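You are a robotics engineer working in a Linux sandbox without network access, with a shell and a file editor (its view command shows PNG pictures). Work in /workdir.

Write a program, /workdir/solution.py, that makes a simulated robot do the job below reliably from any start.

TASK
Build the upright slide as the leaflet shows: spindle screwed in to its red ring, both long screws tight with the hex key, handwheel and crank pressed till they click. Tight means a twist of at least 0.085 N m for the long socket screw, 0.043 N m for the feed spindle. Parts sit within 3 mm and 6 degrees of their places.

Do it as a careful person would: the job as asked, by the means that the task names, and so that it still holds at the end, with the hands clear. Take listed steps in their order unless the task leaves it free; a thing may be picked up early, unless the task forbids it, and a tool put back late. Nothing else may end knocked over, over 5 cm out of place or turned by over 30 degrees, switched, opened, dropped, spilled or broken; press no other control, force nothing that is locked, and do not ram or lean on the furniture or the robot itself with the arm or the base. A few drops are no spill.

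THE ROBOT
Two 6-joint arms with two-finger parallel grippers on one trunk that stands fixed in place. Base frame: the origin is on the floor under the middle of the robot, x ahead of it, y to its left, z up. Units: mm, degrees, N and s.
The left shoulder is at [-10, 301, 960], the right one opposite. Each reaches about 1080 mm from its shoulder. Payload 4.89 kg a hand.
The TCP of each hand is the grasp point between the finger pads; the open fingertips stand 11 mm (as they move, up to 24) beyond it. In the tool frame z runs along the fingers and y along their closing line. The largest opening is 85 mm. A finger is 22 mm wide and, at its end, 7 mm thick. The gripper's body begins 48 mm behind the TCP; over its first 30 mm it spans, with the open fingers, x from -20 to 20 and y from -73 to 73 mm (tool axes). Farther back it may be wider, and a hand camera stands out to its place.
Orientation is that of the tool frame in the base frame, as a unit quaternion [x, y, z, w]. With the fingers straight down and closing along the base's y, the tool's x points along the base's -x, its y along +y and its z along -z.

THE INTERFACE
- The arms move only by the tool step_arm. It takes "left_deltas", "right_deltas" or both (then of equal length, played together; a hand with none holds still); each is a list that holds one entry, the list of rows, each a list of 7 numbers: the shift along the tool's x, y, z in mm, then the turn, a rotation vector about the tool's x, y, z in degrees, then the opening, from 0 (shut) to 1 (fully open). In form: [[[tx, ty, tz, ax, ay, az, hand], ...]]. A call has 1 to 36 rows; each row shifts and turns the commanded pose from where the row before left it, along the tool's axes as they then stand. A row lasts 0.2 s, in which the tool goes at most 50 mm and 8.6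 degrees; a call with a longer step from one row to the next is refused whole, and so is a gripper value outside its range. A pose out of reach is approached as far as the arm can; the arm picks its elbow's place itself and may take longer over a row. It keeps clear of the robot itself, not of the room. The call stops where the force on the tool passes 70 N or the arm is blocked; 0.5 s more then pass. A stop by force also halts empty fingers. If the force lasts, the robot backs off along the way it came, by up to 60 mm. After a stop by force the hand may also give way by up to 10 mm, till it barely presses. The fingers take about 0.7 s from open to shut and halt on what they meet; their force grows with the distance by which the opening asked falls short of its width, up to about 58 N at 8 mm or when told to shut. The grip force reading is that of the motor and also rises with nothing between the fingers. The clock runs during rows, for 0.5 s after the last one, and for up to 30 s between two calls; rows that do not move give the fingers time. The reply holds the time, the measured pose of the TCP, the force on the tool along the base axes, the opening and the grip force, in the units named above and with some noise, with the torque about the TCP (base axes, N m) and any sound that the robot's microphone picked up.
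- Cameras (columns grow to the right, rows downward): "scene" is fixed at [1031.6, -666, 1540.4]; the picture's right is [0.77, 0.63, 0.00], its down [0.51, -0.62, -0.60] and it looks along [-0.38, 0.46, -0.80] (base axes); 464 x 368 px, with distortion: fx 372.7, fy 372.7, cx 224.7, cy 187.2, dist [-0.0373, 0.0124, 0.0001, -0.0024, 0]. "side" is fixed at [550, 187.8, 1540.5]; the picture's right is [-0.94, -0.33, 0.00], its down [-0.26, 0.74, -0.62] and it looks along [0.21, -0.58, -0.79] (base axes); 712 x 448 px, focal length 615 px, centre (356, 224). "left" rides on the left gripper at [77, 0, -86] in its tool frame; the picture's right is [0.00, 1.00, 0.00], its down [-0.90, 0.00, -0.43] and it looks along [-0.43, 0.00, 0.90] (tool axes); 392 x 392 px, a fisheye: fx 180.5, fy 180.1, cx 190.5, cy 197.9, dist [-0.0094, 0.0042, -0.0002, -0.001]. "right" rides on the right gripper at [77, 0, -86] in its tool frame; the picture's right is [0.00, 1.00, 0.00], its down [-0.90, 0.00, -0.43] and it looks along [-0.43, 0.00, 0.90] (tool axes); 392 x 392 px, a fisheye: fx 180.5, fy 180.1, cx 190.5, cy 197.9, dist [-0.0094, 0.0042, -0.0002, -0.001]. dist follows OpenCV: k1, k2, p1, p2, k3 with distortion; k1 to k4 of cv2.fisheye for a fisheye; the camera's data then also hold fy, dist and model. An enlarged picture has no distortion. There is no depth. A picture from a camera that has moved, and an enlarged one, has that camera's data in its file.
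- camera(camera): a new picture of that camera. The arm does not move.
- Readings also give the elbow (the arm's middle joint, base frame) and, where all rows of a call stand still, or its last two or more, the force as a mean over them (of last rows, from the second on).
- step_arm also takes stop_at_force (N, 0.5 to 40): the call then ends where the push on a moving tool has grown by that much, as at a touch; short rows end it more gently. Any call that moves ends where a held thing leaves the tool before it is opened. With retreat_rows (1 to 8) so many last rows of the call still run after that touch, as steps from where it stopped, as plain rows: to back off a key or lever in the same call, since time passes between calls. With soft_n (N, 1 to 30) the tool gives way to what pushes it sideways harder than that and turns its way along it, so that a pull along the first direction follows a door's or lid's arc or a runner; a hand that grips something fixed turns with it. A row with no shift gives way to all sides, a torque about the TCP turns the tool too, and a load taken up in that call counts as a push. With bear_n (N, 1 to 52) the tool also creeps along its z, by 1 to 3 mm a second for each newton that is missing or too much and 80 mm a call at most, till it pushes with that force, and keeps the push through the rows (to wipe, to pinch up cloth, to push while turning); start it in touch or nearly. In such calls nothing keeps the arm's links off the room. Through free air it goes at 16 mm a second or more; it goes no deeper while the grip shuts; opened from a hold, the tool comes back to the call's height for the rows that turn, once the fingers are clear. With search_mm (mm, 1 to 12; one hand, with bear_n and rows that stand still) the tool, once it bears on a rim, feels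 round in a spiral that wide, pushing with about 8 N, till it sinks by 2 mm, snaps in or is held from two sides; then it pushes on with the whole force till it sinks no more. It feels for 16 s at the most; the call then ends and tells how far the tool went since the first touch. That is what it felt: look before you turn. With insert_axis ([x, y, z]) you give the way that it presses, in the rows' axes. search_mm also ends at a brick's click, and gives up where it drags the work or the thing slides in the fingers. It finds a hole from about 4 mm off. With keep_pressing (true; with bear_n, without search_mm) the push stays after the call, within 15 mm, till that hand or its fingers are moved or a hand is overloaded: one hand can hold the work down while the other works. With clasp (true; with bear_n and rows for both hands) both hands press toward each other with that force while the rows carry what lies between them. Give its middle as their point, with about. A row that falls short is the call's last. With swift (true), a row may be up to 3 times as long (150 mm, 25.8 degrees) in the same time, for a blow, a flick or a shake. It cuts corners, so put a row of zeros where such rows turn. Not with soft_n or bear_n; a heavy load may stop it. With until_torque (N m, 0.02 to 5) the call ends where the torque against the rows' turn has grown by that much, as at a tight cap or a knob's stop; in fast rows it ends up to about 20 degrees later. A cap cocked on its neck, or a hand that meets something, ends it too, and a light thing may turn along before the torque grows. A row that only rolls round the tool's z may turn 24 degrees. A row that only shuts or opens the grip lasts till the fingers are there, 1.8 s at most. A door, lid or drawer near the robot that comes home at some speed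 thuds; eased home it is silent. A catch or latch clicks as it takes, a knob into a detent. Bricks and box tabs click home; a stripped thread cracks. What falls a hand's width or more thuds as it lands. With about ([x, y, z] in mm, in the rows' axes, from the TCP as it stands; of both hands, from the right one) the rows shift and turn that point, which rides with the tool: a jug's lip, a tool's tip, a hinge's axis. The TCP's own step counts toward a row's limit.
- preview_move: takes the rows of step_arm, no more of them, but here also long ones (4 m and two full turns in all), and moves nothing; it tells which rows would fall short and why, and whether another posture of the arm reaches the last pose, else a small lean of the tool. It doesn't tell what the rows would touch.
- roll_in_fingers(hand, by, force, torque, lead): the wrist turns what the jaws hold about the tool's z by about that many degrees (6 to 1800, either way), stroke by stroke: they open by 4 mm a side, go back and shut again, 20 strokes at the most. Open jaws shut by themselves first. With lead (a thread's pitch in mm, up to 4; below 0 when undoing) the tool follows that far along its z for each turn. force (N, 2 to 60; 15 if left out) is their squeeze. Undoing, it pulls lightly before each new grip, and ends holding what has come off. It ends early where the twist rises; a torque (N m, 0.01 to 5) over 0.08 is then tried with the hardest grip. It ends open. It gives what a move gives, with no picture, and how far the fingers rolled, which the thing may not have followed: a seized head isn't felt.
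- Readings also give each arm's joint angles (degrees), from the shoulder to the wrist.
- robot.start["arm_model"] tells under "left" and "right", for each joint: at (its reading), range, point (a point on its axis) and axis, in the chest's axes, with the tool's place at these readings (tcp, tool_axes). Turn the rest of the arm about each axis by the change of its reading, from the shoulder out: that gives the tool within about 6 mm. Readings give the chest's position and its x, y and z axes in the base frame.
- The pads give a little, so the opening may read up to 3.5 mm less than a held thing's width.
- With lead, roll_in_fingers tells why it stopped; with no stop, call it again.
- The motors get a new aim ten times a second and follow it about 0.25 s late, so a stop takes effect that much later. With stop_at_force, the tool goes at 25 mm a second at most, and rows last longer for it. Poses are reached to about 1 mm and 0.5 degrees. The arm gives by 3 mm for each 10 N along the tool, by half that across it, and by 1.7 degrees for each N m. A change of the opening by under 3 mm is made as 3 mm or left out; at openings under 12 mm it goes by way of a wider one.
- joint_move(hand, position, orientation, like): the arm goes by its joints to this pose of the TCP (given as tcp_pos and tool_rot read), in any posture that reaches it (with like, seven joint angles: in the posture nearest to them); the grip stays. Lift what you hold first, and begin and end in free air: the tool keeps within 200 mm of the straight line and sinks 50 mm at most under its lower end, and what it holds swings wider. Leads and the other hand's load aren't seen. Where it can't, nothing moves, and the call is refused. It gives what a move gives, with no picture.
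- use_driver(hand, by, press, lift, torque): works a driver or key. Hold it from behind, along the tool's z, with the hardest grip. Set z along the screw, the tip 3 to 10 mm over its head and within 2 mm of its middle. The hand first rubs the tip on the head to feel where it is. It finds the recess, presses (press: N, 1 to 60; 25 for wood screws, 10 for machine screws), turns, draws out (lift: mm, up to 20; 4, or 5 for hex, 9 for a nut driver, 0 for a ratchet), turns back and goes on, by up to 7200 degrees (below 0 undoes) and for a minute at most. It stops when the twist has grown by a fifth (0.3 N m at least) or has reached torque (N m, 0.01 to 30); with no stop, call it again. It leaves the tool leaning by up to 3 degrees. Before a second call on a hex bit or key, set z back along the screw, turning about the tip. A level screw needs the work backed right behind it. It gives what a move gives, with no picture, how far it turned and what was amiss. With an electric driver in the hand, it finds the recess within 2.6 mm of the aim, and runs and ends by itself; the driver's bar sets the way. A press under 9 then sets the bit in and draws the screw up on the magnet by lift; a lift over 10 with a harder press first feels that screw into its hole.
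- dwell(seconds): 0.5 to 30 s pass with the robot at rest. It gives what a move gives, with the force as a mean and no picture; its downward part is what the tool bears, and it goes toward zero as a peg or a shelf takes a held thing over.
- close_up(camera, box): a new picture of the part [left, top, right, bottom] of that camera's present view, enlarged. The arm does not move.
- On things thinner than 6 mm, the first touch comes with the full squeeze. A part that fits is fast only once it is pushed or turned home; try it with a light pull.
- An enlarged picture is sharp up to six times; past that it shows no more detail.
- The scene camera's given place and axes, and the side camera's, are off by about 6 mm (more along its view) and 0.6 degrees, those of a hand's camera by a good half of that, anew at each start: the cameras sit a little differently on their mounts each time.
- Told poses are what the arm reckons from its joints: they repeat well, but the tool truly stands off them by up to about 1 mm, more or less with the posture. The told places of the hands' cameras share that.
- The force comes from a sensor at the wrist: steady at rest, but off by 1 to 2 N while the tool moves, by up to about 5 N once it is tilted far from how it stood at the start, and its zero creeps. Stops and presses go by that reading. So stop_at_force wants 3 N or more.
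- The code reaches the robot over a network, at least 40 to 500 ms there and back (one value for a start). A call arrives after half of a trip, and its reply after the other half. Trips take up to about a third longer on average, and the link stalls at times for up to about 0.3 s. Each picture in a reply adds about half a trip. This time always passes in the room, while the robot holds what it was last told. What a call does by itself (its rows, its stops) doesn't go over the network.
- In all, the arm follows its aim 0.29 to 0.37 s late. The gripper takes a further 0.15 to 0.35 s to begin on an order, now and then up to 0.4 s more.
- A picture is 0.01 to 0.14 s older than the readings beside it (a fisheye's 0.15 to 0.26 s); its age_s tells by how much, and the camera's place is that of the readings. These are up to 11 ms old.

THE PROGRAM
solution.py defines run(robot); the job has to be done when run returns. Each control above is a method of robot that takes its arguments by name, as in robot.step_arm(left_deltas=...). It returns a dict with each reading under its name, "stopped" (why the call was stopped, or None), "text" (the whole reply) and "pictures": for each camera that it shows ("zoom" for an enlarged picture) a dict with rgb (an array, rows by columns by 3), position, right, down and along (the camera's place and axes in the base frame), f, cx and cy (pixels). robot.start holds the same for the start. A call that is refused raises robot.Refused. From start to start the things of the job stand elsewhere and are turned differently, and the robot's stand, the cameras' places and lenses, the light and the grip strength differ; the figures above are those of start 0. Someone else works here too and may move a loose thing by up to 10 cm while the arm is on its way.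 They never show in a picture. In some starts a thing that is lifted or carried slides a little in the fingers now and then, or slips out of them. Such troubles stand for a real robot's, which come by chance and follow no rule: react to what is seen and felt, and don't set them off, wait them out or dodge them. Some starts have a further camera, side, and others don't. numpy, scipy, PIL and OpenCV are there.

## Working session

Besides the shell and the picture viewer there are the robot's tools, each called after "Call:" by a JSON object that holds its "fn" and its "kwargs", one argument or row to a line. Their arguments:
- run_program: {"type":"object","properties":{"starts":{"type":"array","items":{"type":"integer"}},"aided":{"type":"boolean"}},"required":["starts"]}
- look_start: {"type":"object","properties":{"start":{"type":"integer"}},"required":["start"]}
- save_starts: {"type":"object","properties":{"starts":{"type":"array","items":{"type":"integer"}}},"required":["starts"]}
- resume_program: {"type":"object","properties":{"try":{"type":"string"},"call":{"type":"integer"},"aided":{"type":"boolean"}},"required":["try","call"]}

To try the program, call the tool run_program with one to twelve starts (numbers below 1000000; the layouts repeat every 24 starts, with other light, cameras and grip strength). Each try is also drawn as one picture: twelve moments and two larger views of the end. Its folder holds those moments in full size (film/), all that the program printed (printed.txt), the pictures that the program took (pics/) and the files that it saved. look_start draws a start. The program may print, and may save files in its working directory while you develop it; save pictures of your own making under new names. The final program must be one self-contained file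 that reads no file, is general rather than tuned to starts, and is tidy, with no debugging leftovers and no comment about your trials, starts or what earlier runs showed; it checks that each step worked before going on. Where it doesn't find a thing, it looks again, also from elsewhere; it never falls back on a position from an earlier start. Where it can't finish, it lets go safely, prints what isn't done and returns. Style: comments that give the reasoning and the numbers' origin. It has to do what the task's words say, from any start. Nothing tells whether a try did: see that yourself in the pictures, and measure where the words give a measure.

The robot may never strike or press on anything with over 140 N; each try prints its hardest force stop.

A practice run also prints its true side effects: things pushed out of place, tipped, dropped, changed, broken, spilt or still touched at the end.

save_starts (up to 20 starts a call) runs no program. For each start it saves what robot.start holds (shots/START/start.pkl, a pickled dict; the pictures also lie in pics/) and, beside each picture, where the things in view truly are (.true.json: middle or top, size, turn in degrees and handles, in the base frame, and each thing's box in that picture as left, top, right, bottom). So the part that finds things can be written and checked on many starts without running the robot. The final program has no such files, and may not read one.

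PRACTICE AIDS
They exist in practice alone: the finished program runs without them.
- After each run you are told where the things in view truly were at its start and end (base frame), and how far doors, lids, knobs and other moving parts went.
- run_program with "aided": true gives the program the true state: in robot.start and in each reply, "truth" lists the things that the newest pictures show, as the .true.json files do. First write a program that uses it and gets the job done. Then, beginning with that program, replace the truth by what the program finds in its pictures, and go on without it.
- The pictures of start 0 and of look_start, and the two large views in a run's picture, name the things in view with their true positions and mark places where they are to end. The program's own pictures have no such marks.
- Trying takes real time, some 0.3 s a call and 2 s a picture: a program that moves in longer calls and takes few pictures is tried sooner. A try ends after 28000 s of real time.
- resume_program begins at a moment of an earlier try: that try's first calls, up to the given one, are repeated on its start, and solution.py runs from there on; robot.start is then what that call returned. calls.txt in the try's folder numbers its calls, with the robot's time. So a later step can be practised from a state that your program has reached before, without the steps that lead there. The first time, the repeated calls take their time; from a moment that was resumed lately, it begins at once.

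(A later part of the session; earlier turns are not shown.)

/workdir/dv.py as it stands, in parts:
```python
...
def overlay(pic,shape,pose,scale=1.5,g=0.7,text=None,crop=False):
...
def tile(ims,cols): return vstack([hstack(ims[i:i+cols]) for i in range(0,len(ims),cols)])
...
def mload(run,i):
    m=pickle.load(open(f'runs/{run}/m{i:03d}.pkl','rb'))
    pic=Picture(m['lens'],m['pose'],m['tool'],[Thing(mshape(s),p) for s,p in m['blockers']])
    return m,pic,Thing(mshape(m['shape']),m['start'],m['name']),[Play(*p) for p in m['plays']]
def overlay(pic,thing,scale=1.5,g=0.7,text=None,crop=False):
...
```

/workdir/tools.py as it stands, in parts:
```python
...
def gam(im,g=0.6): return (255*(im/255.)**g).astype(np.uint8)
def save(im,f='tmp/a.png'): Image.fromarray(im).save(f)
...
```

Call:
{"fn": "run_program", "kwargs": {
  "starts": [42,69,39,36,33,35,51,58,32,30],
  "aided": true
}}

```text
start 42: the program ran to its end; ended at 425 s after 202 calls; force stops 0; side effects: none; picture: runs/029_start42/film.png
truly, at the start (base frame, mm): slide foot middle [896.0, -283.0, 751.0], turned 96.0 degrees; guide column middle [785.0, -90.0, 794.0], turned -90.0 degrees; red buffer ring middle [817.0, -367.0, 744.0], turned 91.0 degrees; guide column middle [830.0, -90.0, 794.0], turned -90.0 degrees; red buffer ring middle [799.0, -149.0, 744.0], turned -138.0 degrees; slide table middle [1015.0, 37.0, 761.0], turned 124.0 degrees; thrust ring middle [968.0, -403.0, 743.0], turned -77.0 degrees; head plate middle [814.0, -510.0, 748.0], turned -13.0 degrees; graduated collar middle [948.0, -139.0, 746.0], turned 147.0 degrees; long socket screw middle [784.0, -22.0, 806.0], turned -90.0 degrees; long socket screw middle [820.0, -22.0, 806.0], turned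 -90.0 degrees; feed spindle middle [875.0, -90.0, 786.0], turned -90.0 degrees; slide handwheel middle [744.0, -276.0, 748.0], turned -131.0 degrees; crank handle middle [1027.0, -126.0, 746.0], turned 146.0 degrees; stepped shaft middle [780.0, 90.0, 774.0], turned -90.0 degrees; short shaft middle [815.0, 90.0, 767.0], turned -90.0 degrees
truly, at the end (base frame, mm): slide foot middle [896.0, -283.0, 751.0], turned 96.0 degrees; guide column middle [893.0, -259.0, 802.0], turned -158.0 degrees; red buffer ring middle [817.0, -367.0, 744.0], turned 91.0 degrees; guide column middle [898.0, -307.0, 802.0], turned -84.0 degrees; red buffer ring middle [893.0, -259.0, 766.0], turned -125.0 degrees; slide table middle [1015.0, 37.0, 761.0], turned 124.0 degrees; thrust ring middle [968.0, -403.0, 743.0], turned -77.0 degrees; head plate middle [814.0, -510.0, 748.0], turned -13.0 degrees; graduated collar middle [948.0, -139.0, 746.0], turned 147.0 degrees; long socket screw middle [784.0, -22.0, 806.0], turned -90.0 degrees; long socket screw middle [820.0, -22.0, 806.0], turned -90.0 degrees; feed spindle middle [875.0, -90.0, 786.0], turned -90.0 degrees; slide handwheel middle [744.0, -276.0, 748.0], turned -131.0 degrees; crank handle middle [770.0, -206.0, 746.0], turned 147.0 degrees; leaflet middle [1189.0, -210.0, 873.0], turned -82.0 degrees
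truly, parts that move: door turns from 0 (shut) to 100 (open) degrees: 0 at the start, 0 to 0 on the way, 0 at the end
  setback: the buffer ring left the fingers
  setback: the buffer ring is not where it was
  setback: not found: buffer ring
  setback: not found: buffer ring
  setback: not found: buffer ring
  setback: not found: buffer ring
Not done: fitting a buffer ring; fitting a buffer ring; fitting the table; starting the spindle; screwing the spindle in; fitting the thrust ring; fitting the head plate; putting a screw in; putting a screw in; tightening a screw; tightening a screw; putting the key back; fitting the collar; fitting the handwheel; pressing the handwheel home; fitting the crank; pressing the crank home; clearing the hands

start 69: the program ran to its end; ended at 418 s after 195 calls; force stops 0; side effects: none; picture: runs/029_start69/film.png
truly, at the start (base frame, mm): slide foot middle [825.0, -579.0, 751.0], turned -8.0 degrees; guide column middle [735.0, -190.0, 794.0], turned -90.0 degrees; red buffer ring middle [771.0, -284.0, 744.0], turned 23.0 degrees; guide column middle [780.0, -190.0, 794.0], turned -90.0 degrees; red buffer ring middle [847.0, -324.0, 744.0], turned -159.0 degrees; slide table middle [929.0, -391.0, 761.0], turned -79.0 degrees; thrust ring middle [790.0, -347.0, 743.0], turned 116.0 degrees; head plate middle [818.0, -415.0, 748.0], turned -90.0 degrees; graduated collar middle [787.0, -157.0, 746.0], turned 89.0 degrees; long socket screw middle [734.0, -122.0, 806.0], turned -90.0 degrees; long socket screw middle [770.0, -122.0, 806.0], turned -90.0 degrees; feed spindle middle [825.0, -190.0, 786.0], turned -90.0 degrees; slide handwheel middle [694.0, -300.0, 748.0], turned 138.0 degrees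; crank handle middle [888.0, -234.0, 746.0], turned 123.0 degrees; stepped shaft middle [730.0, -10.0, 774.0], turned -90.0 degrees; blue hex key middle [826.0, -122.0, 797.0], turned -90.0 degrees
truly, at the end (base frame, mm): slide foot middle [819.0, -531.0, 751.0], turned -8.0 degrees; guide column middle [842.0, -535.0, 802.0], turned -83.0 degrees; red buffer ring middle [771.0, -284.0, 744.0], turned 23.0 degrees; guide column middle [795.0, -528.0, 802.0], turned -98.0 degrees; red buffer ring middle [842.0, -534.0, 766.0], turned -156.0 degrees; slide table middle [929.0, -391.0, 761.0], turned -79.0 degrees; thrust ring middle [790.0, -347.0, 743.0], turned 116.0 degrees; head plate middle [818.0, -415.0, 748.0], turned -90.0 degrees; graduated collar middle [787.0, -157.0, 746.0], turned 89.0 degrees; long socket screw middle [734.0, -122.0, 806.0], turned -90.0 degrees; long socket screw middle [770.0, -122.0, 806.0], turned -90.0 degrees; feed spindle middle [825.0, -190.0, 786.0], turned -90.0 degrees; slide handwheel middle [694.0, -300.0, 748.0], turned 138.0 degrees; crank handle middle [888.0, -234.0, 746.0], turned 123.0 degrees; leaflet middle [1101.0, -348.0, 873.0], turned -93.0 degrees
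truly, parts that move: door turns from 0 (shut) to 100 (open) degrees: 0 at the start, 0 to 0 on the way, 0 at the end
  setback: the buffer ring left the fingers
  setback: the buffer ring is not where it was
  setback: not found: buffer ring
  setback: not found: buffer ring
  setback: not found: buffer ring
  setback: not found: buffer ring
Not done: fitting a buffer ring; fitting a buffer ring; fitting the table; starting the spindle; screwing the spindle in; fitting the thrust ring; fitting the head plate; putting a screw in; putting a screw in; tightening a screw; tightening a screw; putting the key back; fitting the collar; fitting the handwheel; pressing the handwheel home; fitting the crank; pressing the crank home; clearing the hands

start 39: the program ran to its end; ended at 694 s after 350 calls; force stops 0; side effects: none; picture: runs/029_start39/film.png
truly, at the start (base frame, mm): slide foot middle [934.0, -276.0, 751.0], turned -73.0 degrees; guide column middle [785.0, -140.0, 794.0], turned -90.0 degrees; red buffer ring middle [735.0, -368.0, 744.0], turned 96.0 degrees; guide column middle [830.0, -140.0, 794.0], turned -90.0 degrees; red buffer ring middle [754.0, -280.0, 744.0], turned -72.0 degrees; slide table middle [763.0, -198.0, 761.0], turned 24.0 degrees; thrust ring middle [914.0, -14.0, 743.0], turned -57.0 degrees; head plate middle [960.0, -523.0, 748.0], turned 5.0 degrees; graduated collar middle [830.0, -294.0, 746.0], turned -38.0 degrees; long socket screw middle [784.0, -72.0, 806.0], turned -90.0 degrees; long socket screw middle [820.0, -72.0, 806.0], turned -90.0 degrees; feed spindle middle [875.0, -140.0, 786.0], turned -90.0 degrees; slide handwheel middle [819.0, -378.0, 748.0], turned 137.0 degrees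; crank handle middle [1020.0, -118.0, 746.0], turned -12.0 degrees; stepped shaft middle [780.0, 40.0, 774.0], turned -90.0 degrees; gear spacer middle [770.0, 140.0, 744.0], turned -90.0 degrees
truly, at the end (base frame, mm): slide foot middle [871.0, -230.0, 751.0], turned -13.0 degrees; guide column middle [847.0, -224.0, 802.0], turned 144.0 degrees; red buffer ring middle [847.0, -224.0, 766.0], turned 110.0 degrees; guide column middle [894.0, -235.0, 802.0], turned -134.0 degrees; red buffer ring middle [754.0, -280.0, 744.0], turned -72.0 degrees; slide table middle [763.0, -198.0, 761.0], turned 24.0 degrees; thrust ring middle [914.0, -14.0, 743.0], turned -57.0 degrees; head plate middle [960.0, -523.0, 748.0], turned 5.0 degrees; graduated collar middle [830.0, -294.0, 746.0], turned -38.0 degrees; long socket screw middle [784.0, -72.0, 806.0], turned -90.0 degrees; long socket screw middle [820.0, -72.0, 806.0], turned -90.0 degrees; feed spindle middle [875.0, -140.0, 786.0], turned -90.0 degrees; slide handwheel middle [819.0, -378.0, 748.0], turned 137.0 degrees; crank handle middle [1020.0, -118.0, 746.0], turned -12.0 degrees; leaflet middle [1189.0, -284.0, 873.0], turned -84.0 degrees
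  setback: not found: buffer ring
  setback: no room round the foot
  setback: no room round the foot
  setback: the buffer ring left the fingers
  setback: the buffer ring is not where it was
  setback: not found: buffer ring
  setback: not found: buffer ring
  setback: not found: buffer ring
  setback: not found: buffer ring
Not done: fitting a buffer ring; fitting a buffer ring; fitting the table; starting the spindle; screwing the spindle in; fitting the thrust ring; fitting the head plate; putting a screw in; putting a screw in; tightening a screw; tightening a screw; putting the key back; fitting the collar; fitting the handwheel; pressing the handwheel home; fitting the crank; pressing the crank home; clearing the hands

start 36: the program ran to its end; ended at 585 s after 234 calls; force stops 0; side effects: none; picture: runs/029_start36/film.png
truly, at the start (base frame, mm): slide foot middle [885.0, -204.0, 751.0], turned -16.0 degrees; guide column middle [785.0, -90.0, 794.0], turned -90.0 degrees; red buffer ring middle [751.0, -159.0, 744.0], turned -91.0 degrees; guide column middle [830.0, -90.0, 794.0], turned -90.0 degrees; red buffer ring middle [969.0, 8.0, 744.0], turned -30.0 degrees; slide table middle [767.0, -228.0, 761.0], turned -115.0 degrees; thrust ring middle [919.0, 44.0, 743.0], turned 65.0 degrees; head plate middle [930.0, -460.0, 748.0], turned 9.0 degrees; graduated collar middle [868.0, -305.0, 746.0], turned 37.0 degrees; long socket screw middle [784.0, -22.0, 806.0], turned -90.0 degrees; long socket screw middle [820.0, -22.0, 806.0], turned -90.0 degrees; feed spindle middle [875.0, -90.0, 786.0], turned -90.0 degrees; slide handwheel middle [943.0, -339.0, 748.0], turned 8.0 degrees; crank handle middle [761.0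, 33.0, 746.0], turned 0.0 degrees; stepped shaft middle [780.0, 90.0, 774.0], turned -90.0 degrees; short shaft middle [815.0, 90.0, 767.0], turned -90.0 degrees
truly, at the end (base frame, mm): slide foot middle [794.0, -380.0, 751.0], turned -16.0 degrees; guide column middle [771.0, -373.0, 802.0], turned 89.0 degrees; red buffer ring middle [771.0, -373.0, 766.0], turned -40.0 degrees; guide column middle [817.0, -387.0, 802.0], turned -77.0 degrees; red buffer ring middle [870.0, -205.0, 744.0], turned -29.0 degrees; slide table middle [767.0, -228.0, 761.0], turned -115.0 degrees; thrust ring middle [919.0, 44.0, 743.0], turned 65.0 degrees; head plate middle [930.0, -460.0, 748.0], turned 9.0 degrees; graduated collar middle [868.0, -305.0, 746.0], turned 37.0 degrees; long socket screw middle [784.0, -22.0, 806.0], turned -90.0 degrees; long socket screw middle [820.0, -22.0, 806.0], turned -90.0 degrees; feed spindle middle [875.0, -90.0, 786.0], turned -90.0 degrees; slide handwheel middle [943.0, -339.0, 748.0], turned 8.0 degrees; crank handle middle [761.0, 33.0, 746.0], turned 0.0 degrees; leaflet middle [1174.0, -235.0, 873.0], turned -104.0 degrees
  setback: not found: handwheel
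  setback: the buffer ring left the fingers
  setback: the buffer ring is not where it was
  setback: not found: buffer ring
  setback: not found: buffer ring
  setback: not found: buffer ring
  setback: not found: buffer ring
Not done: fitting a buffer ring; fitting a buffer ring; fitting the table; starting the spindle; screwing the spindle in; fitting the thrust ring; fitting the head plate; putting a screw in; putting a screw in; tightening a screw; tightening a screw; putting the key back; fitting the collar; fitting the handwheel; pressing the handwheel home; fitting the crank; pressing the crank home; clearing the hands

start 33: the program ran to its end; ended at 545 s after 243 calls; force stops 0; side effects: none; picture: runs/029_start33/film.png
truly, at the start (base frame, mm): slide foot middle [954.0, -349.0, 751.0], turned -85.0 degrees; guide column middle [785.0, -190.0, 794.0], turned -90.0 degrees; red buffer ring middle [879.0, -259.0, 744.0], turned -79.0 degrees; guide column middle [830.0, -190.0, 794.0], turned -90.0 degrees; red buffer ring middle [811.0, -65.0, 744.0], turned -154.0 degrees; slide table middle [852.0, -360.0, 761.0], turned -103.0 degrees; thrust ring middle [743.0, -295.0, 743.0], turned 64.0 degrees; head plate middle [799.0, -509.0, 748.0], turned -97.0 degrees; graduated collar middle [760.0, -390.0, 746.0], turned -108.0 degrees; long socket screw middle [784.0, -122.0, 806.0], turned -90.0 degrees; long socket screw middle [820.0, -122.0, 806.0], turned -90.0 degrees; feed spindle middle [875.0, -190.0, 786.0], turned -90.0 degrees; slide handwheel middle [937.0, -474.0, 748.0], turned -39.0 degrees; crank handle middle [928.0, -214.0, 746.0], turned -178.0 degrees; stepped shaft middle [780.0, -10.0, 774.0],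 turned -90.0 degrees; flanged bush middle [770.0, 150.0, 747.0], turned -90.0 degrees
truly, at the end (base frame, mm): slide foot middle [895.0, -356.0, 751.0], turned -85.0 degrees; guide column middle [893.0, -332.0, 802.0], turned 110.0 degrees; red buffer ring middle [893.0, -332.0, 766.0], turned -54.0 degrees; guide column middle [897.0, -380.0, 802.0], turned -85.0 degrees; red buffer ring middle [811.0, -65.0, 744.0], turned -154.0 degrees; slide table middle [795.0, -331.0, 761.0], turned -103.0 degrees; thrust ring middle [743.0, -295.0, 743.0], turned 64.0 degrees; head plate middle [799.0, -509.0, 748.0], turned -97.0 degrees; graduated collar middle [760.0, -390.0, 746.0], turned -108.0 degrees; long socket screw middle [784.0, -122.0, 806.0], turned -90.0 degrees; long socket screw middle [820.0, -122.0, 806.0], turned -90.0 degrees; feed spindle middle [875.0, -190.0, 786.0], turned -90.0 degrees; slide handwheel middle [937.0, -474.0, 748.0], turned -39.0 degrees; crank handle middle [820.0, -255.0, 746.0], turned -178.0 degrees; leaflet middle [1186.0, -325.0, 873.0], turned -86.0 degrees
  setback: not found: handwheel
  setback: the buffer ring left the fingers
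  setback: the buffer ring is not where it was
  setback: not found: buffer ring
  setback: not found: buffer ring
  setback: not found: buffer ring
  setback: not found: buffer ring
Not done: fitting a buffer ring; fitting a buffer ring; fitting the table; starting the spindle; screwing the spindle in; fitting the thrust ring; fitting the head plate; putting a screw in; putting a screw in; tightening a screw; tightening a screw; putting the key back; fitting the collar; fitting the handwheel; pressing the handwheel home; fitting the crank; pressing the crank home; clearing the hands

start 35: the program ran to its end; ended at 712 s after 433 calls; force stops 0; side effects: none; picture: runs/029_start35/film.png
truly, at the start (base frame, mm): slide foot middle [917.0, -218.0, 751.0], turned 55.0 degrees; guide column middle [785.0, -90.0, 794.0], turned -90.0 degrees; red buffer ring middle [753.0, 53.0, 744.0], turned 22.0 degrees; guide column middle [830.0, -90.0, 794.0], turned -90.0 degrees; red buffer ring middle [1049.0, -228.0, 744.0], turned -178.0 degrees; slide table middle [796.0, -204.0, 761.0], turned 172.0 degrees; thrust ring middle [731.0, -266.0, 743.0], turned -74.0 degrees; head plate middle [799.0, -354.0, 748.0], turned 102.0 degrees; graduated collar middle [1045.0, -169.0, 746.0], turned 116.0 degrees; long socket screw middle [784.0, -22.0, 806.0], turned -90.0 degrees; long socket screw middle [820.0, -22.0, 806.0], turned -90.0 degrees; feed spindle middle [875.0, -90.0, 786.0], turned -90.0 degrees; slide handwheel middle [937.0, -400.0, 748.0], turned 4.0 degrees; crank handle middle [733.0, -142.0, 746.0], turned 34.0 degrees; stepped shaft middle [780.0, 90.0, 774.0], turned -90.0 degrees; gear spacer middle [770.0, 190.0,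 744.0], turned -90.0 degrees
truly, at the end (base frame, mm): slide foot middle [869.0, -281.0, 751.0], turned 25.0 degrees; guide column middle [891.0, -270.0, 802.0], turned -139.0 degrees; red buffer ring middle [753.0, 53.0, 744.0], turned 22.0 degrees; guide column middle [784.0, -90.0, 794.0], turned -57.0 degrees; red buffer ring middle [1049.0, -228.0, 744.0], turned -178.0 degrees; slide table middle [796.0, -204.0, 761.0], turned 172.0 degrees; thrust ring middle [731.0, -266.0, 743.0], turned -74.0 degrees; head plate middle [799.0, -354.0, 748.0], turned 102.0 degrees; graduated collar middle [768.0, -256.0, 746.0], turned 116.0 degrees; long socket screw middle [784.0, -22.0, 806.0], turned -90.0 degrees; long socket screw middle [820.0, -22.0, 806.0], turned -90.0 degrees; feed spindle middle [875.0, -90.0, 786.0], turned -90.0 degrees; slide handwheel middle [937.0, -400.0, 748.0], turned 4.0 degrees; crank handle middle [733.0, -142.0, 746.0], turned 34.0 degrees; blue hex key middle [876.0, -22.0, 797.0], turned -90.0 degrees; stepped shaft middle [780.0, 90.0, 774.0], turned -90.0 degrees
truly, parts that move: door turns from 0 (shut) to 100 (open) degrees: 0 at the start, 0 to 0 on the way, 0 at the end
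  setback: not found: handwheel
  setback: the column does not go home
  setback: the column does not go home
  setback: the column does not go home
  setback: the column does not go home
  setback: the column does not go home
  setback: the column does not go home
  setback: the column does not go home
Not done: fitting a column; fitting a buffer ring; fitting a buffer ring; fitting the table; starting the spindle; screwing the spindle in; fitting the thrust ring; fitting the head plate; putting a screw in; putting a screw in; tightening a screw; tightening a screw; putting the key back; fitting the collar; fitting the handwheel; pressing the handwheel home; fitting the crank; pressing the crank home; clearing the hands

start 51: the program ran to its end; ended at 375 s after 175 calls; force stops 0; side effects: none; picture: runs/029_start51/film.png
truly, at the start (base frame, mm): slide foot middle [830.0, -309.0, 751.0], turned 88.0 degrees; guide column middle [685.0, -140.0, 794.0], turned -90.0 degrees; red buffer ring middle [748.0, -464.0, 744.0], turned -135.0 degrees; guide column middle [730.0, -140.0, 794.0], turned -90.0 degrees; red buffer ring middle [912.0, -231.0, 744.0], turned -168.0 degrees; slide table middle [711.0, -263.0, 761.0], turned -43.0 degrees; thrust ring middle [927.0, -345.0, 743.0], turned 96.0 degrees; head plate middle [758.0, -521.0, 748.0], turned -169.0 degrees; graduated collar middle [628.0, -136.0, 746.0], turned 157.0 degrees; long socket screw middle [684.0, -72.0, 806.0], turned -90.0 degrees; long socket screw middle [720.0, -72.0, 806.0], turned -90.0 degrees; feed spindle middle [775.0, -140.0, 786.0], turned -90.0 degrees; slide handwheel middle [900.0, -436.0, 748.0], turned 97.0 degrees; crank handle middle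 [825.0, -153.0, 746.0], turned 149.0 degrees; stepped shaft middle [680.0, 40.0, 774.0], turned -90.0 degrees; blue hex key middle [776.0, -72.0, 797.0], turned -90.0 degrees
truly, at the end (base frame, mm): slide foot middle [830.0, -309.0, 751.0], turned 88.0 degrees; guide column middle [831.0, -284.0, 802.0], turned -137.0 degrees; red buffer ring middle [831.0, -284.0, 766.0], turned -51.0 degrees; guide column middle [829.0, -332.0, 802.0], turned -76.0 degrees; red buffer ring middle [912.0, -231.0, 744.0], turned -168.0 degrees; slide table middle [711.0, -263.0, 761.0], turned -43.0 degrees; thrust ring middle [927.0, -345.0, 743.0], turned 96.0 degrees; head plate middle [758.0, -521.0, 748.0], turned -169.0 degrees; graduated collar middle [628.0, -136.0, 746.0], turned 157.0 degrees; long socket screw middle [684.0, -72.0, 806.0], turned -90.0 degrees; long socket screw middle [720.0, -72.0, 806.0], turned -90.0 degrees; feed spindle middle [775.0, -140.0, 786.0], turned -90.0 degrees; slide handwheel middle [900.0, -436.0, 748.0], turned 97.0 degrees; crank handle middle [825.0, -153.0, 746.0], turned 149.0 degrees; leaflet middle [1087.0, -347.0, 873.0], turned -80.0 degrees; gearbox case middle [685.0, 430.0, 753.0], turned -90.0 degrees
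  setback: the buffer ring left the fingers
  setback: the buffer ring is not where it was
  setback: not found: buffer ring
  setback: not found: buffer ring
  setback: not found: buffer ring
  setback: not found: buffer ring
Not done: fitting a buffer ring; fitting a buffer ring; fitting the table; starting the spindle; screwing the spindle in; fitting the thrust ring; fitting the head plate; putting a screw in; putting a screw in; tightening a screw; tightening a screw; putting the key back; fitting the collar; fitting the handwheel; pressing the handwheel home; fitting the crank; pressing the crank home; clearing the hands

start 58: the program ran to its end; ended at 354 s after 171 calls; force stops 0; side effects: none; picture: runs/029_start58/film.png
truly, at the start (base frame, mm): slide foot middle [719.0, 414.0, 751.0], turned -58.0 degrees; guide column middle [513.0, 456.0, 794.0], turned -45.0 degrees; red buffer ring middle [627.0, 461.0, 744.0], turned 75.0 degrees; guide column middle [545.0, 488.0, 794.0], turned -45.0 degrees; red buffer ring middle [816.0, 312.0, 744.0], turned -121.0 degrees; slide table middle [552.0, 374.0, 761.0], turned 6.0 degrees; thrust ring middle [704.0, 578.0, 743.0], turned -21.0 degrees; head plate middle [669.0, 277.0, 748.0], turned -65.0 degrees; graduated collar middle [782.0, 501.0, 746.0], turned 15.0 degrees; long socket screw middle [464.0, 503.0, 806.0], turned -45.0 degrees; long socket screw middle [489.0, 529.0, 806.0], turned -45.0 degrees; feed spindle middle [576.0, 520.0, 786.0], turned -45.0 degrees; slide handwheel middle [869.0, 251.0, 748.0], turned 136.0 degrees; crank handle middle [575.0, 649.0, 747.0], turned -30.0 degrees; blue hex key middle [529.0, 568.0, 797.0], turned -45.0 degrees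; black shaft middle [431.0, 629.0, 777.0], turned -45.0 degrees
truly, at the end (base frame, mm): slide foot middle [719.0, 414.0, 751.0], turned -58.0 degrees; guide column middle [706.0, 435.0, 802.0], turned 54.0 degrees; red buffer ring middle [627.0, 461.0, 744.0], turned 75.0 degrees; guide column middle [732.0, 394.0, 802.0], turned -58.0 degrees; red buffer ring middle [706.0, 435.0, 766.0], turned -153.0 degrees; slide table middle [552.0, 374.0, 761.0], turned 6.0 degrees; thrust ring middle [704.0, 578.0, 743.0], turned -21.0 degrees; head plate middle [669.0, 277.0, 748.0], turned -65.0 degrees; graduated collar middle [782.0, 501.0, 746.0], turned 15.0 degrees; long socket screw middle [464.0, 503.0, 806.0], turned -45.0 degrees; long socket screw middle [489.0, 529.0, 806.0], turned -45.0 degrees; feed spindle middle [576.0, 520.0, 786.0], turned -45.0 degrees; slide handwheel middle [869.0, 251.0, 748.0], turned 136.0 degrees; crank handle middle [575.0, 649.0, 747.0], turned -30.0 degrees; door middle [428.0, -358.0, 999.0], turned to 0.0 degrees (shut 0.0, open 100.0); leaflet middle [870.0, 641.0, 873.0], turned -49.0 degrees
truly, parts that move: door turns from 0 (shut) to 100 (open) degrees: 0 at the start, 0 to 0 on the way, 0 at the end
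  setback: the buffer ring left the fingers
  setback: the buffer ring is not where it was
  setback: not found: buffer ring
  setback: not found: buffer ring
  setback: not found: buffer ring
  setback: not found: buffer ring
Not done: fitting a buffer ring; fitting a buffer ring; fitting the table; starting the spindle; screwing the spindle in; fitting the thrust ring; fitting the head plate; putting a screw in; putting a screw in; tightening a screw; tightening a screw; putting the key back; fitting the collar; fitting the handwheel; pressing the handwheel home; fitting the crank; pressing the crank home; clearing the hands

start 32: the program ran to its end; ended at 556 s after 208 calls; force stops 0; side effects: none; picture: runs/029_start32/film.png
truly, at the start (base frame, mm): slide foot middle [784.0, -338.0, 751.0], turned 5.0 degrees; guide column middle [785.0, -90.0, 794.0], turned -90.0 degrees; red buffer ring middle [913.0, -390.0, 744.0], turned -161.0 degrees; guide column middle [830.0, -90.0, 794.0], turned -90.0 degrees; red buffer ring middle [977.0, 44.0, 744.0], turned 112.0 degrees; slide table middle [995.0, -193.0, 761.0], turned -101.0 degrees; thrust ring middle [917.0, -442.0, 743.0], turned 60.0 degrees; head plate middle [789.0, -213.0, 748.0], turned -145.0 degrees; graduated collar middle [919.0, -328.0, 746.0], turned -165.0 degrees; long socket screw middle [784.0, -22.0, 806.0], turned -90.0 degrees; long socket screw middle [820.0, -22.0, 806.0], turned -90.0 degrees; feed spindle middle [875.0, -90.0, 786.0], turned -90.0 degrees; slide handwheel middle [891.0, -215.0, 748.0], turned 179.0 degrees; crank handle middle [742.0, 36.0, 746.0], turned -22.0 degrees; stepped shaft middle [780.0, 90.0, 774.0], turned -90.0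 degrees; blue hex key middle [876.0, -22.0, 797.0], turned -90.0 degrees
truly, at the end (base frame, mm): slide foot middle [784.0, -338.0, 751.0], turned 5.0 degrees; guide column middle [808.0, -336.0, 802.0], turned 128.0 degrees; red buffer ring middle [808.0, -336.0, 766.0], turned 158.0 degrees; guide column middle [760.0, -341.0, 802.0], turned -70.0 degrees; red buffer ring middle [977.0, 44.0, 744.0], turned 112.0 degrees; slide table middle [995.0, -193.0, 761.0], turned -101.0 degrees; thrust ring middle [917.0, -442.0, 743.0], turned 60.0 degrees; head plate middle [789.0, -213.0, 748.0], turned -145.0 degrees; graduated collar middle [919.0, -328.0, 746.0], turned -165.0 degrees; long socket screw middle [784.0, -22.0, 806.0], turned -90.0 degrees; long socket screw middle [820.0, -22.0, 806.0], turned -90.0 degrees; feed spindle middle [875.0, -90.0, 786.0], turned -90.0 degrees; slide handwheel middle [891.0, -215.0, 748.0], turned 179.0 degrees; crank handle middle [742.0, 36.0, 746.0], turned -22.0 degrees; leaflet middle [1179.0, -202.0, 873.0], turned -89.0 degrees
truly, parts that move: door turns from 0 (shut) to 100 (open) degrees: 0 at the start, 0 to 0 on the way, 0 at the end
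  setback: not found: foot, buffer ring
  setback: not found: buffer ring
  setback: the buffer ring left the fingers
  setback: the buffer ring is not where it was
  setback: not found: buffer ring
  setback: not found: buffer ring
  setback: not found: buffer ring
  setback: not found: buffer ring
Not done: fitting a buffer ring; fitting a buffer ring; fitting the table; starting the spindle; screwing the spindle in; fitting the thrust ring; fitting the head plate; putting a screw in; putting a screw in; tightening a screw; tightening a screw; putting the key back; fitting the collar; fitting the handwheel; pressing the handwheel home; fitting the crank; pressing the crank home; clearing the hands

start 30: the program ran to its end; ended at 720 s after 440 calls; force stops 0; side effects: none; picture: runs/029_start30/film.png
truly, at the start (base frame, mm): slide foot middle [894.0, -271.0, 751.0], turned 86.0 degrees; guide column middle [735.0, -140.0, 794.0], turned -90.0 degrees; red buffer ring middle [796.0, -5.0, 744.0], turned 137.0 degrees; guide column middle [780.0, -140.0, 794.0], turned -90.0 degrees; red buffer ring middle [906.0, 1.0, 744.0], turned 69.0 degrees; slide table middle [741.0, -231.0, 761.0], turned -107.0 degrees; thrust ring middle [974.0, -203.0, 743.0], turned -149.0 degrees; head plate middle [832.0, -470.0, 748.0], turned -91.0 degrees; graduated collar middle [799.0, -558.0, 746.0], turned -52.0 degrees; long socket screw middle [734.0, -72.0, 806.0], turned -90.0 degrees; long socket screw middle [770.0, -72.0, 806.0], turned -90.0 degrees; feed spindle middle [825.0, -140.0, 786.0], turned -90.0 degrees; slide handwheel middle [729.0, -412.0, 748.0], turned 97.0 degrees; crank handle middle [770.0, -306.0, 746.0], turned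 -50.0 degrees; stepped shaft middle [730.0, 40.0, 774.0], turned -90.0 degrees; gear spacer middle [720.0, 140.0, 744.0], turned -90.0 degrees
truly, at the end (base frame, mm): slide foot middle [894.0, -271.0, 751.0], turned 86.0 degrees; guide column middle [896.0, -247.0, 802.0], turned -169.0 degrees; red buffer ring middle [796.0, -5.0, 744.0], turned 137.0 degrees; guide column middle [735.0, -140.0, 794.0], turned -31.0 degrees; red buffer ring middle [906.0, 1.0, 744.0], turned 69.0 degrees; slide table middle [741.0, -231.0, 761.0], turned -107.0 degrees; thrust ring middle [974.0, -203.0, 743.0], turned -149.0 degrees; head plate middle [832.0, -470.0, 748.0], turned -91.0 degrees; graduated collar middle [799.0, -558.0, 746.0], turned -52.0 degrees; long socket screw middle [734.0, -72.0, 806.0], turned -90.0 degrees; long socket screw middle [770.0, -72.0, 806.0], turned -90.0 degrees; feed spindle middle [825.0, -140.0, 786.0], turned -90.0 degrees; slide handwheel middle [729.0, -412.0, 748.0], turned 97.0 degrees; crank handle middle [770.0, -306.0, 746.0], turned -50.0 degrees; blue hex key middle [826.0, -72.0, 797.0], turned -90.0 degrees; stepped shaft middle [730.0, 40.0, 774.0], turned -90.0 degrees
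  setback: the column does not go home
  setback: the column does not go home
  setback: the column does not go home
  setback: the column does not go home
  setback: the column does not go home
  setback: the column does not go home
  setback: the column does not go home
  setback: the column does not go home
  setback: the column does not go home
  setback: the column does not go home
Not done: fitting a column; fitting a buffer ring; fitting a buffer ring; fitting the table; starting the spindle; screwing the spindle in; fitting the thrust ring; fitting the head plate; putting a screw in; putting a screw in; tightening a screw; tightening a screw; putting the key back; fitting the collar; fitting the handwheel; pressing the handwheel home; fitting the crank; pressing the crank home; clearing the hands
```

```bash
cd /workdir && sed -n '/lay_out/,$p' runs/029_start30/log.txt | cut -c1-210 | head -70
```

```text
[  84.8| 42] attempt ('=======', 'lay_out', [], True) cpu 1.6
[  90.0| 45] look tilt 0 dist 160 f 1032 cpu 0.2
[  90.0| 45]   match4 inspect column q0.88 [-0.22 -0.16] [ 735.09 -140.04  744.74] truth guide column [ 0.05 -0.15 -0.74] tilt 0
[  98.5| 49]   settle [ -0.5   -0.04 -15.03] 0.37 [-0.    0.56 -0.13] 0.37 [0.2  0.16 0.37] 0.37
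[ 101.3| 50]     step_arm {'stop_at_force': 6} [734.7, -139.8, 848.7] F [0.3, 0.5, 0.7] T [-0.08, 0.02, 0.03] w 28.1 
[ 105.0| 52] pick ('column', '[ 734.8  -139.64  848.87] z[ 0. -0. -1.] yaw 40', 28, 'w', 14.0, 'hold', '[ -0.63  -0.   103.95] z[ 0. -0. -1.] yaw -50') cpu 0.0
[ 109.6| 55] look tilt 0 dist 250 f 449 cpu 0.3
[ 109.6| 55]   match5 track_foot foot q1.00 [ 0.08  0.44 -0.51] [ 894.11 -270.59  740.74] truth slide foot [-0.11 -0.41 -0.74] tilt 0
[ 112.8| 58] look tilt 0 dist 179 f 837 cpu 0.2
[ 112.8| 58]   match6 aim face q0.93 [ 0.32 -0.2 ] [ 895.91 -246.83  762.74] 
[ 116.7| 62]   match7 measure_hold column q0.83 [-0.26  0.22  0.06 -0.26 -0.05] [ 896.55 -246.59  774.29] truth guide column [-0.48 -0.2  -0.29] tilt 0
[ 116.7| 62]   match8 measure_hold column q0.82 [-0.24  0.21 -0.14  0.3  -0.78] [ 896.33 -246.47  775.02] truth guide column [-0.15 -0.44 -1.02] tilt 0
[ 116.7| 62] measure_hold (True, '[ -0.79   0.64 103.9 ] z[ 0.   -0.01 -1.  ] yaw -50') cpu 0.5
[ 122.6| 65]   settle [-0.42 -0.41 -8.55] 0.42 [-0.42 -0.11  0.25] 0.42 [ 0.38  0.29 -0.15] 0.42 [-0.12 -0.31 -0.35] 0.42
[ 125.7| 66]     step_arm {'stop_at_force': 8, 'soft_n': 3} [895.8, -247.1, 856.9] F [0.6, 0.4, 1.1] T [-0.05, 0.0, 0.02] w 14.0 stopped in row 13 (right hand): the force on the tool changed by as mu
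[ 125.7| 66] lower_onto ('miss', array([0.12, 0.01, 0.25])) cpu 0.5
[ 128.6| 68] attempt ('=======', 'fit', [('column', -24.0)], True) cpu 1.9
[ 130.7| 70] look tilt 0 dist 160 f 837 cpu 0.3
[ 130.7| 70]   match9 inspect column q0.85 [-0.22 -0.09] [ 780.07 -139.96  744.74] truth guide column [ 0.01 -0.23 -0.74] tilt 0
[ 136.3| 73]   settle [ -0.19  -0.07 -14.63] 0.17 [ 0.01  0.03 -0.23] 0.17
[ 139.2| 74]     step_arm {'stop_at_force': 6} [779.5, -140.1, 848.3] F [0.6, 0.2, 0.7] T [-0.05, 0.08, 0.01] w 28.1 
[ 142.9| 76] pick ('column', '[ 779.91 -139.57  848.87] z[ 0. -0. -1.] yaw -40', 28, 'w', 14.0, 'hold', '[ -0.06  -0.   103.65] z[ 0. -0. -1.] yaw -130') cpu 0.0
[ 148.5| 80] look tilt 0 dist 249 f 443 cpu 0.4
[ 148.5| 80]   match10 track_foot foot q0.99 [-0.02 -0.04 -0.11] [ 894.07 -270.7   740.74] truth slide foot [-0.07 -0.3  -0.74] tilt 0
[ 152.9| 83] look tilt 0 dist 180 f 836 cpu 0.2
[ 152.9| 83]   match11 aim face q0.87 [ 0.29 -0.3 ] [ 892.87 -294.96  762.74] 
[ 157.3| 87]   match12 measure_hold column q0.75 [-0.24  0.17  0.24 -0.3  -0.04] [ 893.23 -293.8   774.69] truth guide column [-0.4   0.13 -0.69] tilt 1
[ 157.3| 87]   match13 measure_hold column q0.81 [ 0.31  0.11 -3.32 -2.71  2.05] [ 901.24 -294.55  772.76] truth guide column [-5.3   0.46  1.33] tilt 1
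[ 157.3| 87] measure_hold (True, '[ -7.99  -0.38 105.54] z[ 0.06  0.   -1.  ] yaw -130') cpu 0.5
[ 159.5| 89]   match14 measure_hold column q0.78 [-0.12  0.03  0.18  0.05 -0.02] [ 892.46 -295.53  775.09] truth guide column [-4.63  0.5   0.91] tilt 4
[ 159.5| 89]   match15 measure_hold column q0.86 [-0.66  0.14 -2.69 -2.06  1.84] [ 898.92 -294.39  773.21] truth guide column [-8.61 -0.1   2.84] tilt 4
[ 159.5| 89] measure_hold (True, '[-14.26   0.8  107.02] z[ 0.11 -0.01 -0.99] yaw -130') cpu 0.5
[ 161.8| 91]   match16 measure_hold column q0.87 [-0.04  0.03  0.56  0.06 -0.02] [ 892.35 -294.53  774.5 ] truth guide column [-8.58 -0.44  3.5 ] tilt 6
[ 161.8| 91]   match17 measure_hold column q0.85 [-0.03  0.03  0.6   0.45 -0.47] [ 891.94 -294.55  774.98] truth guide column [-8.21 -0.43  3.01] tilt 6
[ 161.8| 91] measure_hold (True, '[-13.32   0.89 107.09] z[ 0.1  -0.01 -1.  ] yaw -130') cpu 0.5
[ 169.4| 95]   settle [ 0.75 -0.53 -8.76] 0.46 [-0.45  0.07  0.44] 0.46 [-0.45  0.17 -0.56] 0.46 [-0.55  0.17  0.24] 0.46 [-0.05  0.17  0.24] 0.46
[ 171.8| 96]     step_arm {'stop_at_force': 8, 'soft_n': 3} [891.2, -295.1, 866.1] F [1.3, 0.7, 0.7] T [-0.07, 0.01, 0.02] w 13.7 stopped in row 9 (right hand): the force on the tool changed by as muc
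[ 177.0| 99]   settle [-0.08 -0.04  2.  ] 0.29 [ 0.55  0.17 -0.29] 0.46 [ 0.45  0.27 -0.29] 0.46 [ 0.05 -0.03 -0.09] 0.46
[ 178.8|100]     step_arm {'stop_at_force': 8, 'soft_n': 3} [892.0, -294.9, 866.4] F [0.9, 0.9, 1.2] T [-0.1, 0.06, 0.03] w 13.7 stopped in row 6 (right hand): the force on the tool changed by as muc
[ 185.8|104]   settle [-2.08  0.45  2.  ] 0.29 [0.45 0.46 0.11] 0.46 [0.35 0.56 0.01] 0.46 [0.35 0.66 0.31] 0.46 [-0.25 -0.44  0.01] 0.46
[ 187.6|105]     step_arm {'stop_at_force': 8, 'soft_n': 3} [891.6, -294.2, 866.2] F [0.8, 0.7, 1.2] T [-0.15, -0.06, 0.02] w 13.7 stopped in row 7 (right hand): the force on the tool changed by as muc
[ 191.1|107]   settle [-1.47 -1.63  2.  ] 0.37 [0.35 0.37 0.  ] 0.46 [-0.25 -0.03  0.9 ] 0.46
[ 193.0|108]     step_arm {'stop_at_force': 8, 'soft_n': 3} [891.2, -295.5, 866.0] F [0.8, 0.4, 0.2] T [-0.06, 0.03, -0.01] w 13.7 stopped in row 7 (right hand): the force on the tool changed by as muc
[ 196.5|110]   settle [-0.27  1.06  2.  ] 0.37 [ 0.75 -0.04  0.  ] 0.46 [ 0.25 -0.14  0.1 ] 0.46
[ 198.3|111]     step_arm {'stop_at_force': 8, 'soft_n': 3} [891.6, -294.0, 866.0] F [0.8, 0.6, 0.9] T [-0.09, 0.07, 0.02] w 13.7 stopped in row 6 (right hand): the force on the tool changed by as muc
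[ 205.3|115]   settle [-1.87 -1.14  2.  ] 0.37 [0.55 0.27 0.4 ] 0.46 [-0.35 -0.23 -0.3 ] 0.46 [-0.35 -0.23  0.  ] 0.46 [0.35 0.47 0.3 ] 0.46
[ 207.1|116]     step_arm {'stop_at_force': 8, 'soft_n': 3} [890.5, -295.6, 865.9] F [1.0, 0.1, 0.2] T [-0.02, 0.06, 0.0] w 13.7 stopped in row 7 (right hand): the force on the tool changed by as muc
[ 210.6|118]   settle [ 0.43 -0.23  2.  ] 0.37 [0.35 0.37 0.2 ] 0.46 [-0.15  0.07  0.  ] 0.46
[ 212.4|119]     step_arm {'stop_at_force': 8, 'soft_n': 3} [892.2, -295.8, 865.6] F [0.9, 0.0, 0.4] T [-0.08, 0.01, 0.01] w 13.7 stopped in row 6 (right hand): the force on the tool changed by as muc
[ 214.0|120] lower_onto RAISED the column does not go home
[ 214.0|120] ##   setback: the column does not go home
[ 217.7|123] look tilt 0 dist 250 f 446 cpu 0.2
[ 217.7|123]   match18 track_foot foot q0.99 [ 0.02 -0.21  0.21] [ 893.86 -270.48  740.74] truth slide foot [ 0.14 -0.52 -0.74] tilt 0
[ 219.9|125] look tilt 0 dist 180 f 831 cpu 0.2
[ 219.9|125]   match19 aim face q0.88 [ 0.52 -0.26] [ 892.89 -294.7   762.74] 
[ 223.8|129]   match20 measure_hold column q0.78 [ 0.48 -0.13  1.28 -0.7  -0.05] [ 892.91 -295.63  774.29] truth guide column [-8.58  7.65  4.71] tilt 11
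[ 223.8|129]   match21 measure_hold column q0.82 [ 0.29  0.06  5.99 -0.45 -0.  ] [ 887.72 -290.    774.64] truth guide column [-6.24  4.97  4.57] tilt 11
[ 223.8|129] measure_hold (True, '[-12.96  -0.08 107.17] z[ 0.08  0.   -1.  ] yaw -130') cpu 0.5
[ 231.5|133]   settle [ 0.25  0.74 -8.54] 0.92 [ 0.52 -0.22  0.04] 0.48 [ 0.62 -0.32  0.04] 0.48 [ 0.22  0.58 -0.16] 0.48 [-0.58 -0.02  0.34] 0.48
[ 233.9|134]     step_arm {'stop_at_force': 8, 'soft_n': 3} [891.1, -291.6, 865.7] F [1.1, 0.4, 0.9] T [-0.11, 0.07, 0.02] w 13.7 stopped in row 10 (right hand): the force on the tool changed by as mu
[ 237.4|136]   settle [ 0.02 -0.34  2.  ] 0.45 [ 0.42 -0.52  0.31] 0.48 [-0.28  0.08 -0.09] 0.48
[ 239.2|137]     step_arm {'stop_at_force': 8, 'soft_n': 3} [891.4, -292.0, 865.6] F [0.8, 0.5, 1.3] T [-0.11, 0.06, 0.03] w 13.7 stopped in row 6 (right hand): the force on the tool changed by as muc
[ 241.0|138]   settle [-1.28  0.67  2.  ] 0.48 [-0.18  0.17  0.1 ] 0.48
[ 242.7|139]     step_arm {'stop_at_force': 8, 'soft_n': 3} [890.4, -291.7, 865.6] F [0.9, 0.6, 1.1] T [-0.14, 0.1, 0.03] w 13.7 stopped in row 6 (right hand): the force on the tool changed by as muc
[ 244.4|140]   settle [-0.48 -0.94  2.  ] 0.45 [-0.08 -0.02 -0.09] 0.48
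[ 246.1|141]     step_arm {'stop_at_force': 8, 'soft_n': 3} [890.2, -292.8, 865.7] F [0.3, 0.7, 1.2] T [-0.16, 0.03, 0.02] w 13.7 stopped in row 6 (right hand): the force on the tool changed by as muc
[ 247.8|142]   settle [0.72 1.47 2.  ] 0.48 [ 0.02 -0.03  0.7 ] 0.48
[ 249.6|143]     step_arm {'stop_at_force': 8, 'soft_n': 3} [891.0, -291.4, 865.6] F [0.7, 0.4, 1.0] T [-0.15, 0.06, 0.02] w 13.7 stopped in row 6 (right hand): the force on the tool changed by as muc
[ 253.1|145]   settle [-1.48 -0.54  2.  ] 0.45 [-0.68 -0.02  0.31] 0.48 [-0.08  0.28  0.11] 0.48
[ 254.8|146]     step_arm {'stop_at_force': 8, 'soft_n': 3} [889.7, -291.9, 865.4] F [0.5, 0.7, 1.3] T [-0.14, 0.03, 0.04] w 13.7 stopped in row 6 (right hand): the force on the tool changed by as muc
```

```bash
cd /workdir && cat > v.py <<'E'
"""v.py RUN id id ... : overlays of found poses, enlarged"""
from dv import *
run=sys.argv[1]; ims=[]
for i in map(int,sys.argv[2:]):
    m,pic,th,pl=mload(run,i); th.pose=m['found']; ims.append(overlay(pic,th,scale=1.0,text=f"{i} {m['who']}"))
    if len(sys.argv)<6: ims.append(gam(np.asarray(pic.lens['rgb']),0.7))
save(tile(ims,4 if len(ims)!=6 else 3),'tmp/v.png')
E
grep -n "def save" -A3 tools.py; python3 v.py 029_start30 12 13
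```

```text
67:def save(im,f='tmp/a.png'): Image.fromarray(im).save(f)
68-def truth(s):
69-    seen={}
70-    for f in sorted(glob.glob(f'shots/{s}/pics/*.true.json')):
```

```bash
cd /workdir && grep "measure_hold\|RAISED" runs/029_start35/log.txt | cut -c1-190 | sed -n 7,32p
```

```text
[ 194.1| 88] measure_hold (True, '[ 6.81  0.03 28.18] z[-0.4   0.   -0.92] yaw 32') cpu 0.6
[ 229.5|110]   match13 measure_hold column q0.76 [-0.   -0.41 -0.13  0.38  0.01] [ 890.92 -270.95  775.64] truth guide column [ 0.1  -0.23 -2.64] tilt 0
[ 229.5|110]   match14 measure_hold column q0.76 [ 0.03 -0.38 -0.37  0.25  0.13] [ 891.34 -271.21  775.53] truth guide column [-0.16 -0.09 -2.52] tilt 0
[ 229.5|110] measure_hold (True, '[ -0.23  -0.41 103.66] z[ 0.01  0.   -1.  ] yaw -70') cpu 0.4
[ 267.8|134]   match18 measure_hold column q0.77 [-0.16 -0.02  0.04  0.01 -0.01] [ 847.45 -289.73  775.97] truth guide column [ 0.28 -0.05 -1.96] tilt 1
[ 267.8|134]   match19 measure_hold column q0.85 [ 0.15 -0.03 -3.52 -2.65  2.52] [ 855.6  -290.97  773.56] truth guide column [-4.81  0.64  0.52] tilt 1
[ 267.8|134] measure_hold (True, '[ -7.99  -0.26 106.9 ] z[ 0.06  0.   -1.  ] yaw -120') cpu 0.4
[ 269.9|136]   match20 measure_hold column q0.81 [-0.08 -0.01  0.26  0.11  0.01] [ 847.76 -291.    776.21] truth guide column [-4.73  0.98  0.79] tilt 3
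[ 269.9|136]   match21 measure_hold column q0.84 [-0.07 -0.    0.38 -0.02  0.19] [ 847.7  -291.    776.02] truth guide column [-4.77  0.99  0.98] tilt 3
[ 269.9|136] measure_hold (True, '[ -7.46  -0.15 106.93] z[ 0.06  0.   -1.  ] yaw -120') cpu 0.5
[ 287.4|147]   match22 measure_hold column q0.78 [ 0.06  0.04  1.26 -0.21 -0.01] [ 846.11 -290.04  765.93] truth guide column [-4.95  0.99  1.08] tilt 5
[ 287.4|147]   match23 measure_hold column q0.82 [ 0.05  0.03  1.71 -0.23  0.09] [ 845.41 -289.98  765.84] truth guide column [-4.65  0.97  1.17] tilt 5
[ 287.4|147] measure_hold (True, '[ -6.22  -0.32 106.99] z[ 0.04  0.   -1.  ] yaw -120') cpu 0.5
[ 295.8|153]   match24 measure_hold column q0.78 [ 0.11  0.05  1.85 -0.4  -0.02] [ 847.83 -290.2   765.75] truth guide column [-5.5   1.09  1.25] tilt 5
[ 295.8|153]   match25 measure_hold column q0.79 [ 0.09  0.01  2.74 -0.37  0.08] [ 846.41 -290.07  765.69] truth guide column [-4.86  1.05  1.34] tilt 5
[ 295.8|153] measure_hold (True, '[ -5.48  -0.4  107.02] z[ 0.03  0.   -1.  ] yaw -120') cpu 0.5
[ 302.6|158]   match26 measure_hold column q0.80 [ 0.07  0.05  1.97 -0.53 -0.03] [ 847.19 -290.93  765.59] truth guide column [-6.35  0.82  1.42] tilt 5
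[ 302.6|158]   match27 measure_hold column q0.82 [ 0.05  0.03  3.35 -0.63  0.26] [ 845.12 -290.72  765.33] truth guide column [-5.48  0.74  1.69] tilt 5
[ 302.6|158] measure_hold (True, '[ -5.43  -0.33 107.01] z[ 0.03  0.   -1.  ] yaw -120') cpu 0.5
[ 313.4|164] lower_onto RAISED the column does not go home
[ 323.8|173]   match30 measure_hold column q0.82 [ 0.09  0.06  2.57 -0.46 -0.04] [ 846.95 -290.1   775.9 ] truth guide column [-6.37  1.08  1.1 ] tilt 5
[ 323.8|173]   match31 measure_hold column q0.83 [ 0.06  0.03  4.12 -0.16 -0.2 ] [ 844.24 -289.85  776.13] truth guide column [-5.    0.98  0.91] tilt 5
[ 323.8|173] measure_hold (True, '[ -4.42  -0.35 107.02] z[ 0.02  0.   -1.  ] yaw -120') cpu 0.4
[ 349.9|189]   match32 measure_hold column q0.78 [ 0.2   0.06  1.74 -0.57 -0.08] [ 848.56 -291.04  765.67] truth guide column [-6.89  1.17  1.34] tilt 6
[ 349.9|189]   match33 measure_hold column q0.82 [ 0.15 -0.01  5.3  -0.37 -0.1 ] [ 842.8  -290.55  765.79] truth guide column [-4.21  0.98  1.27] tilt 6
[ 349.9|189] measure_hold (True, '[ -5.82  -0.52 106.94] z[ 0.03  0.01 -1.  ] yaw -120') cpu 0.4
```

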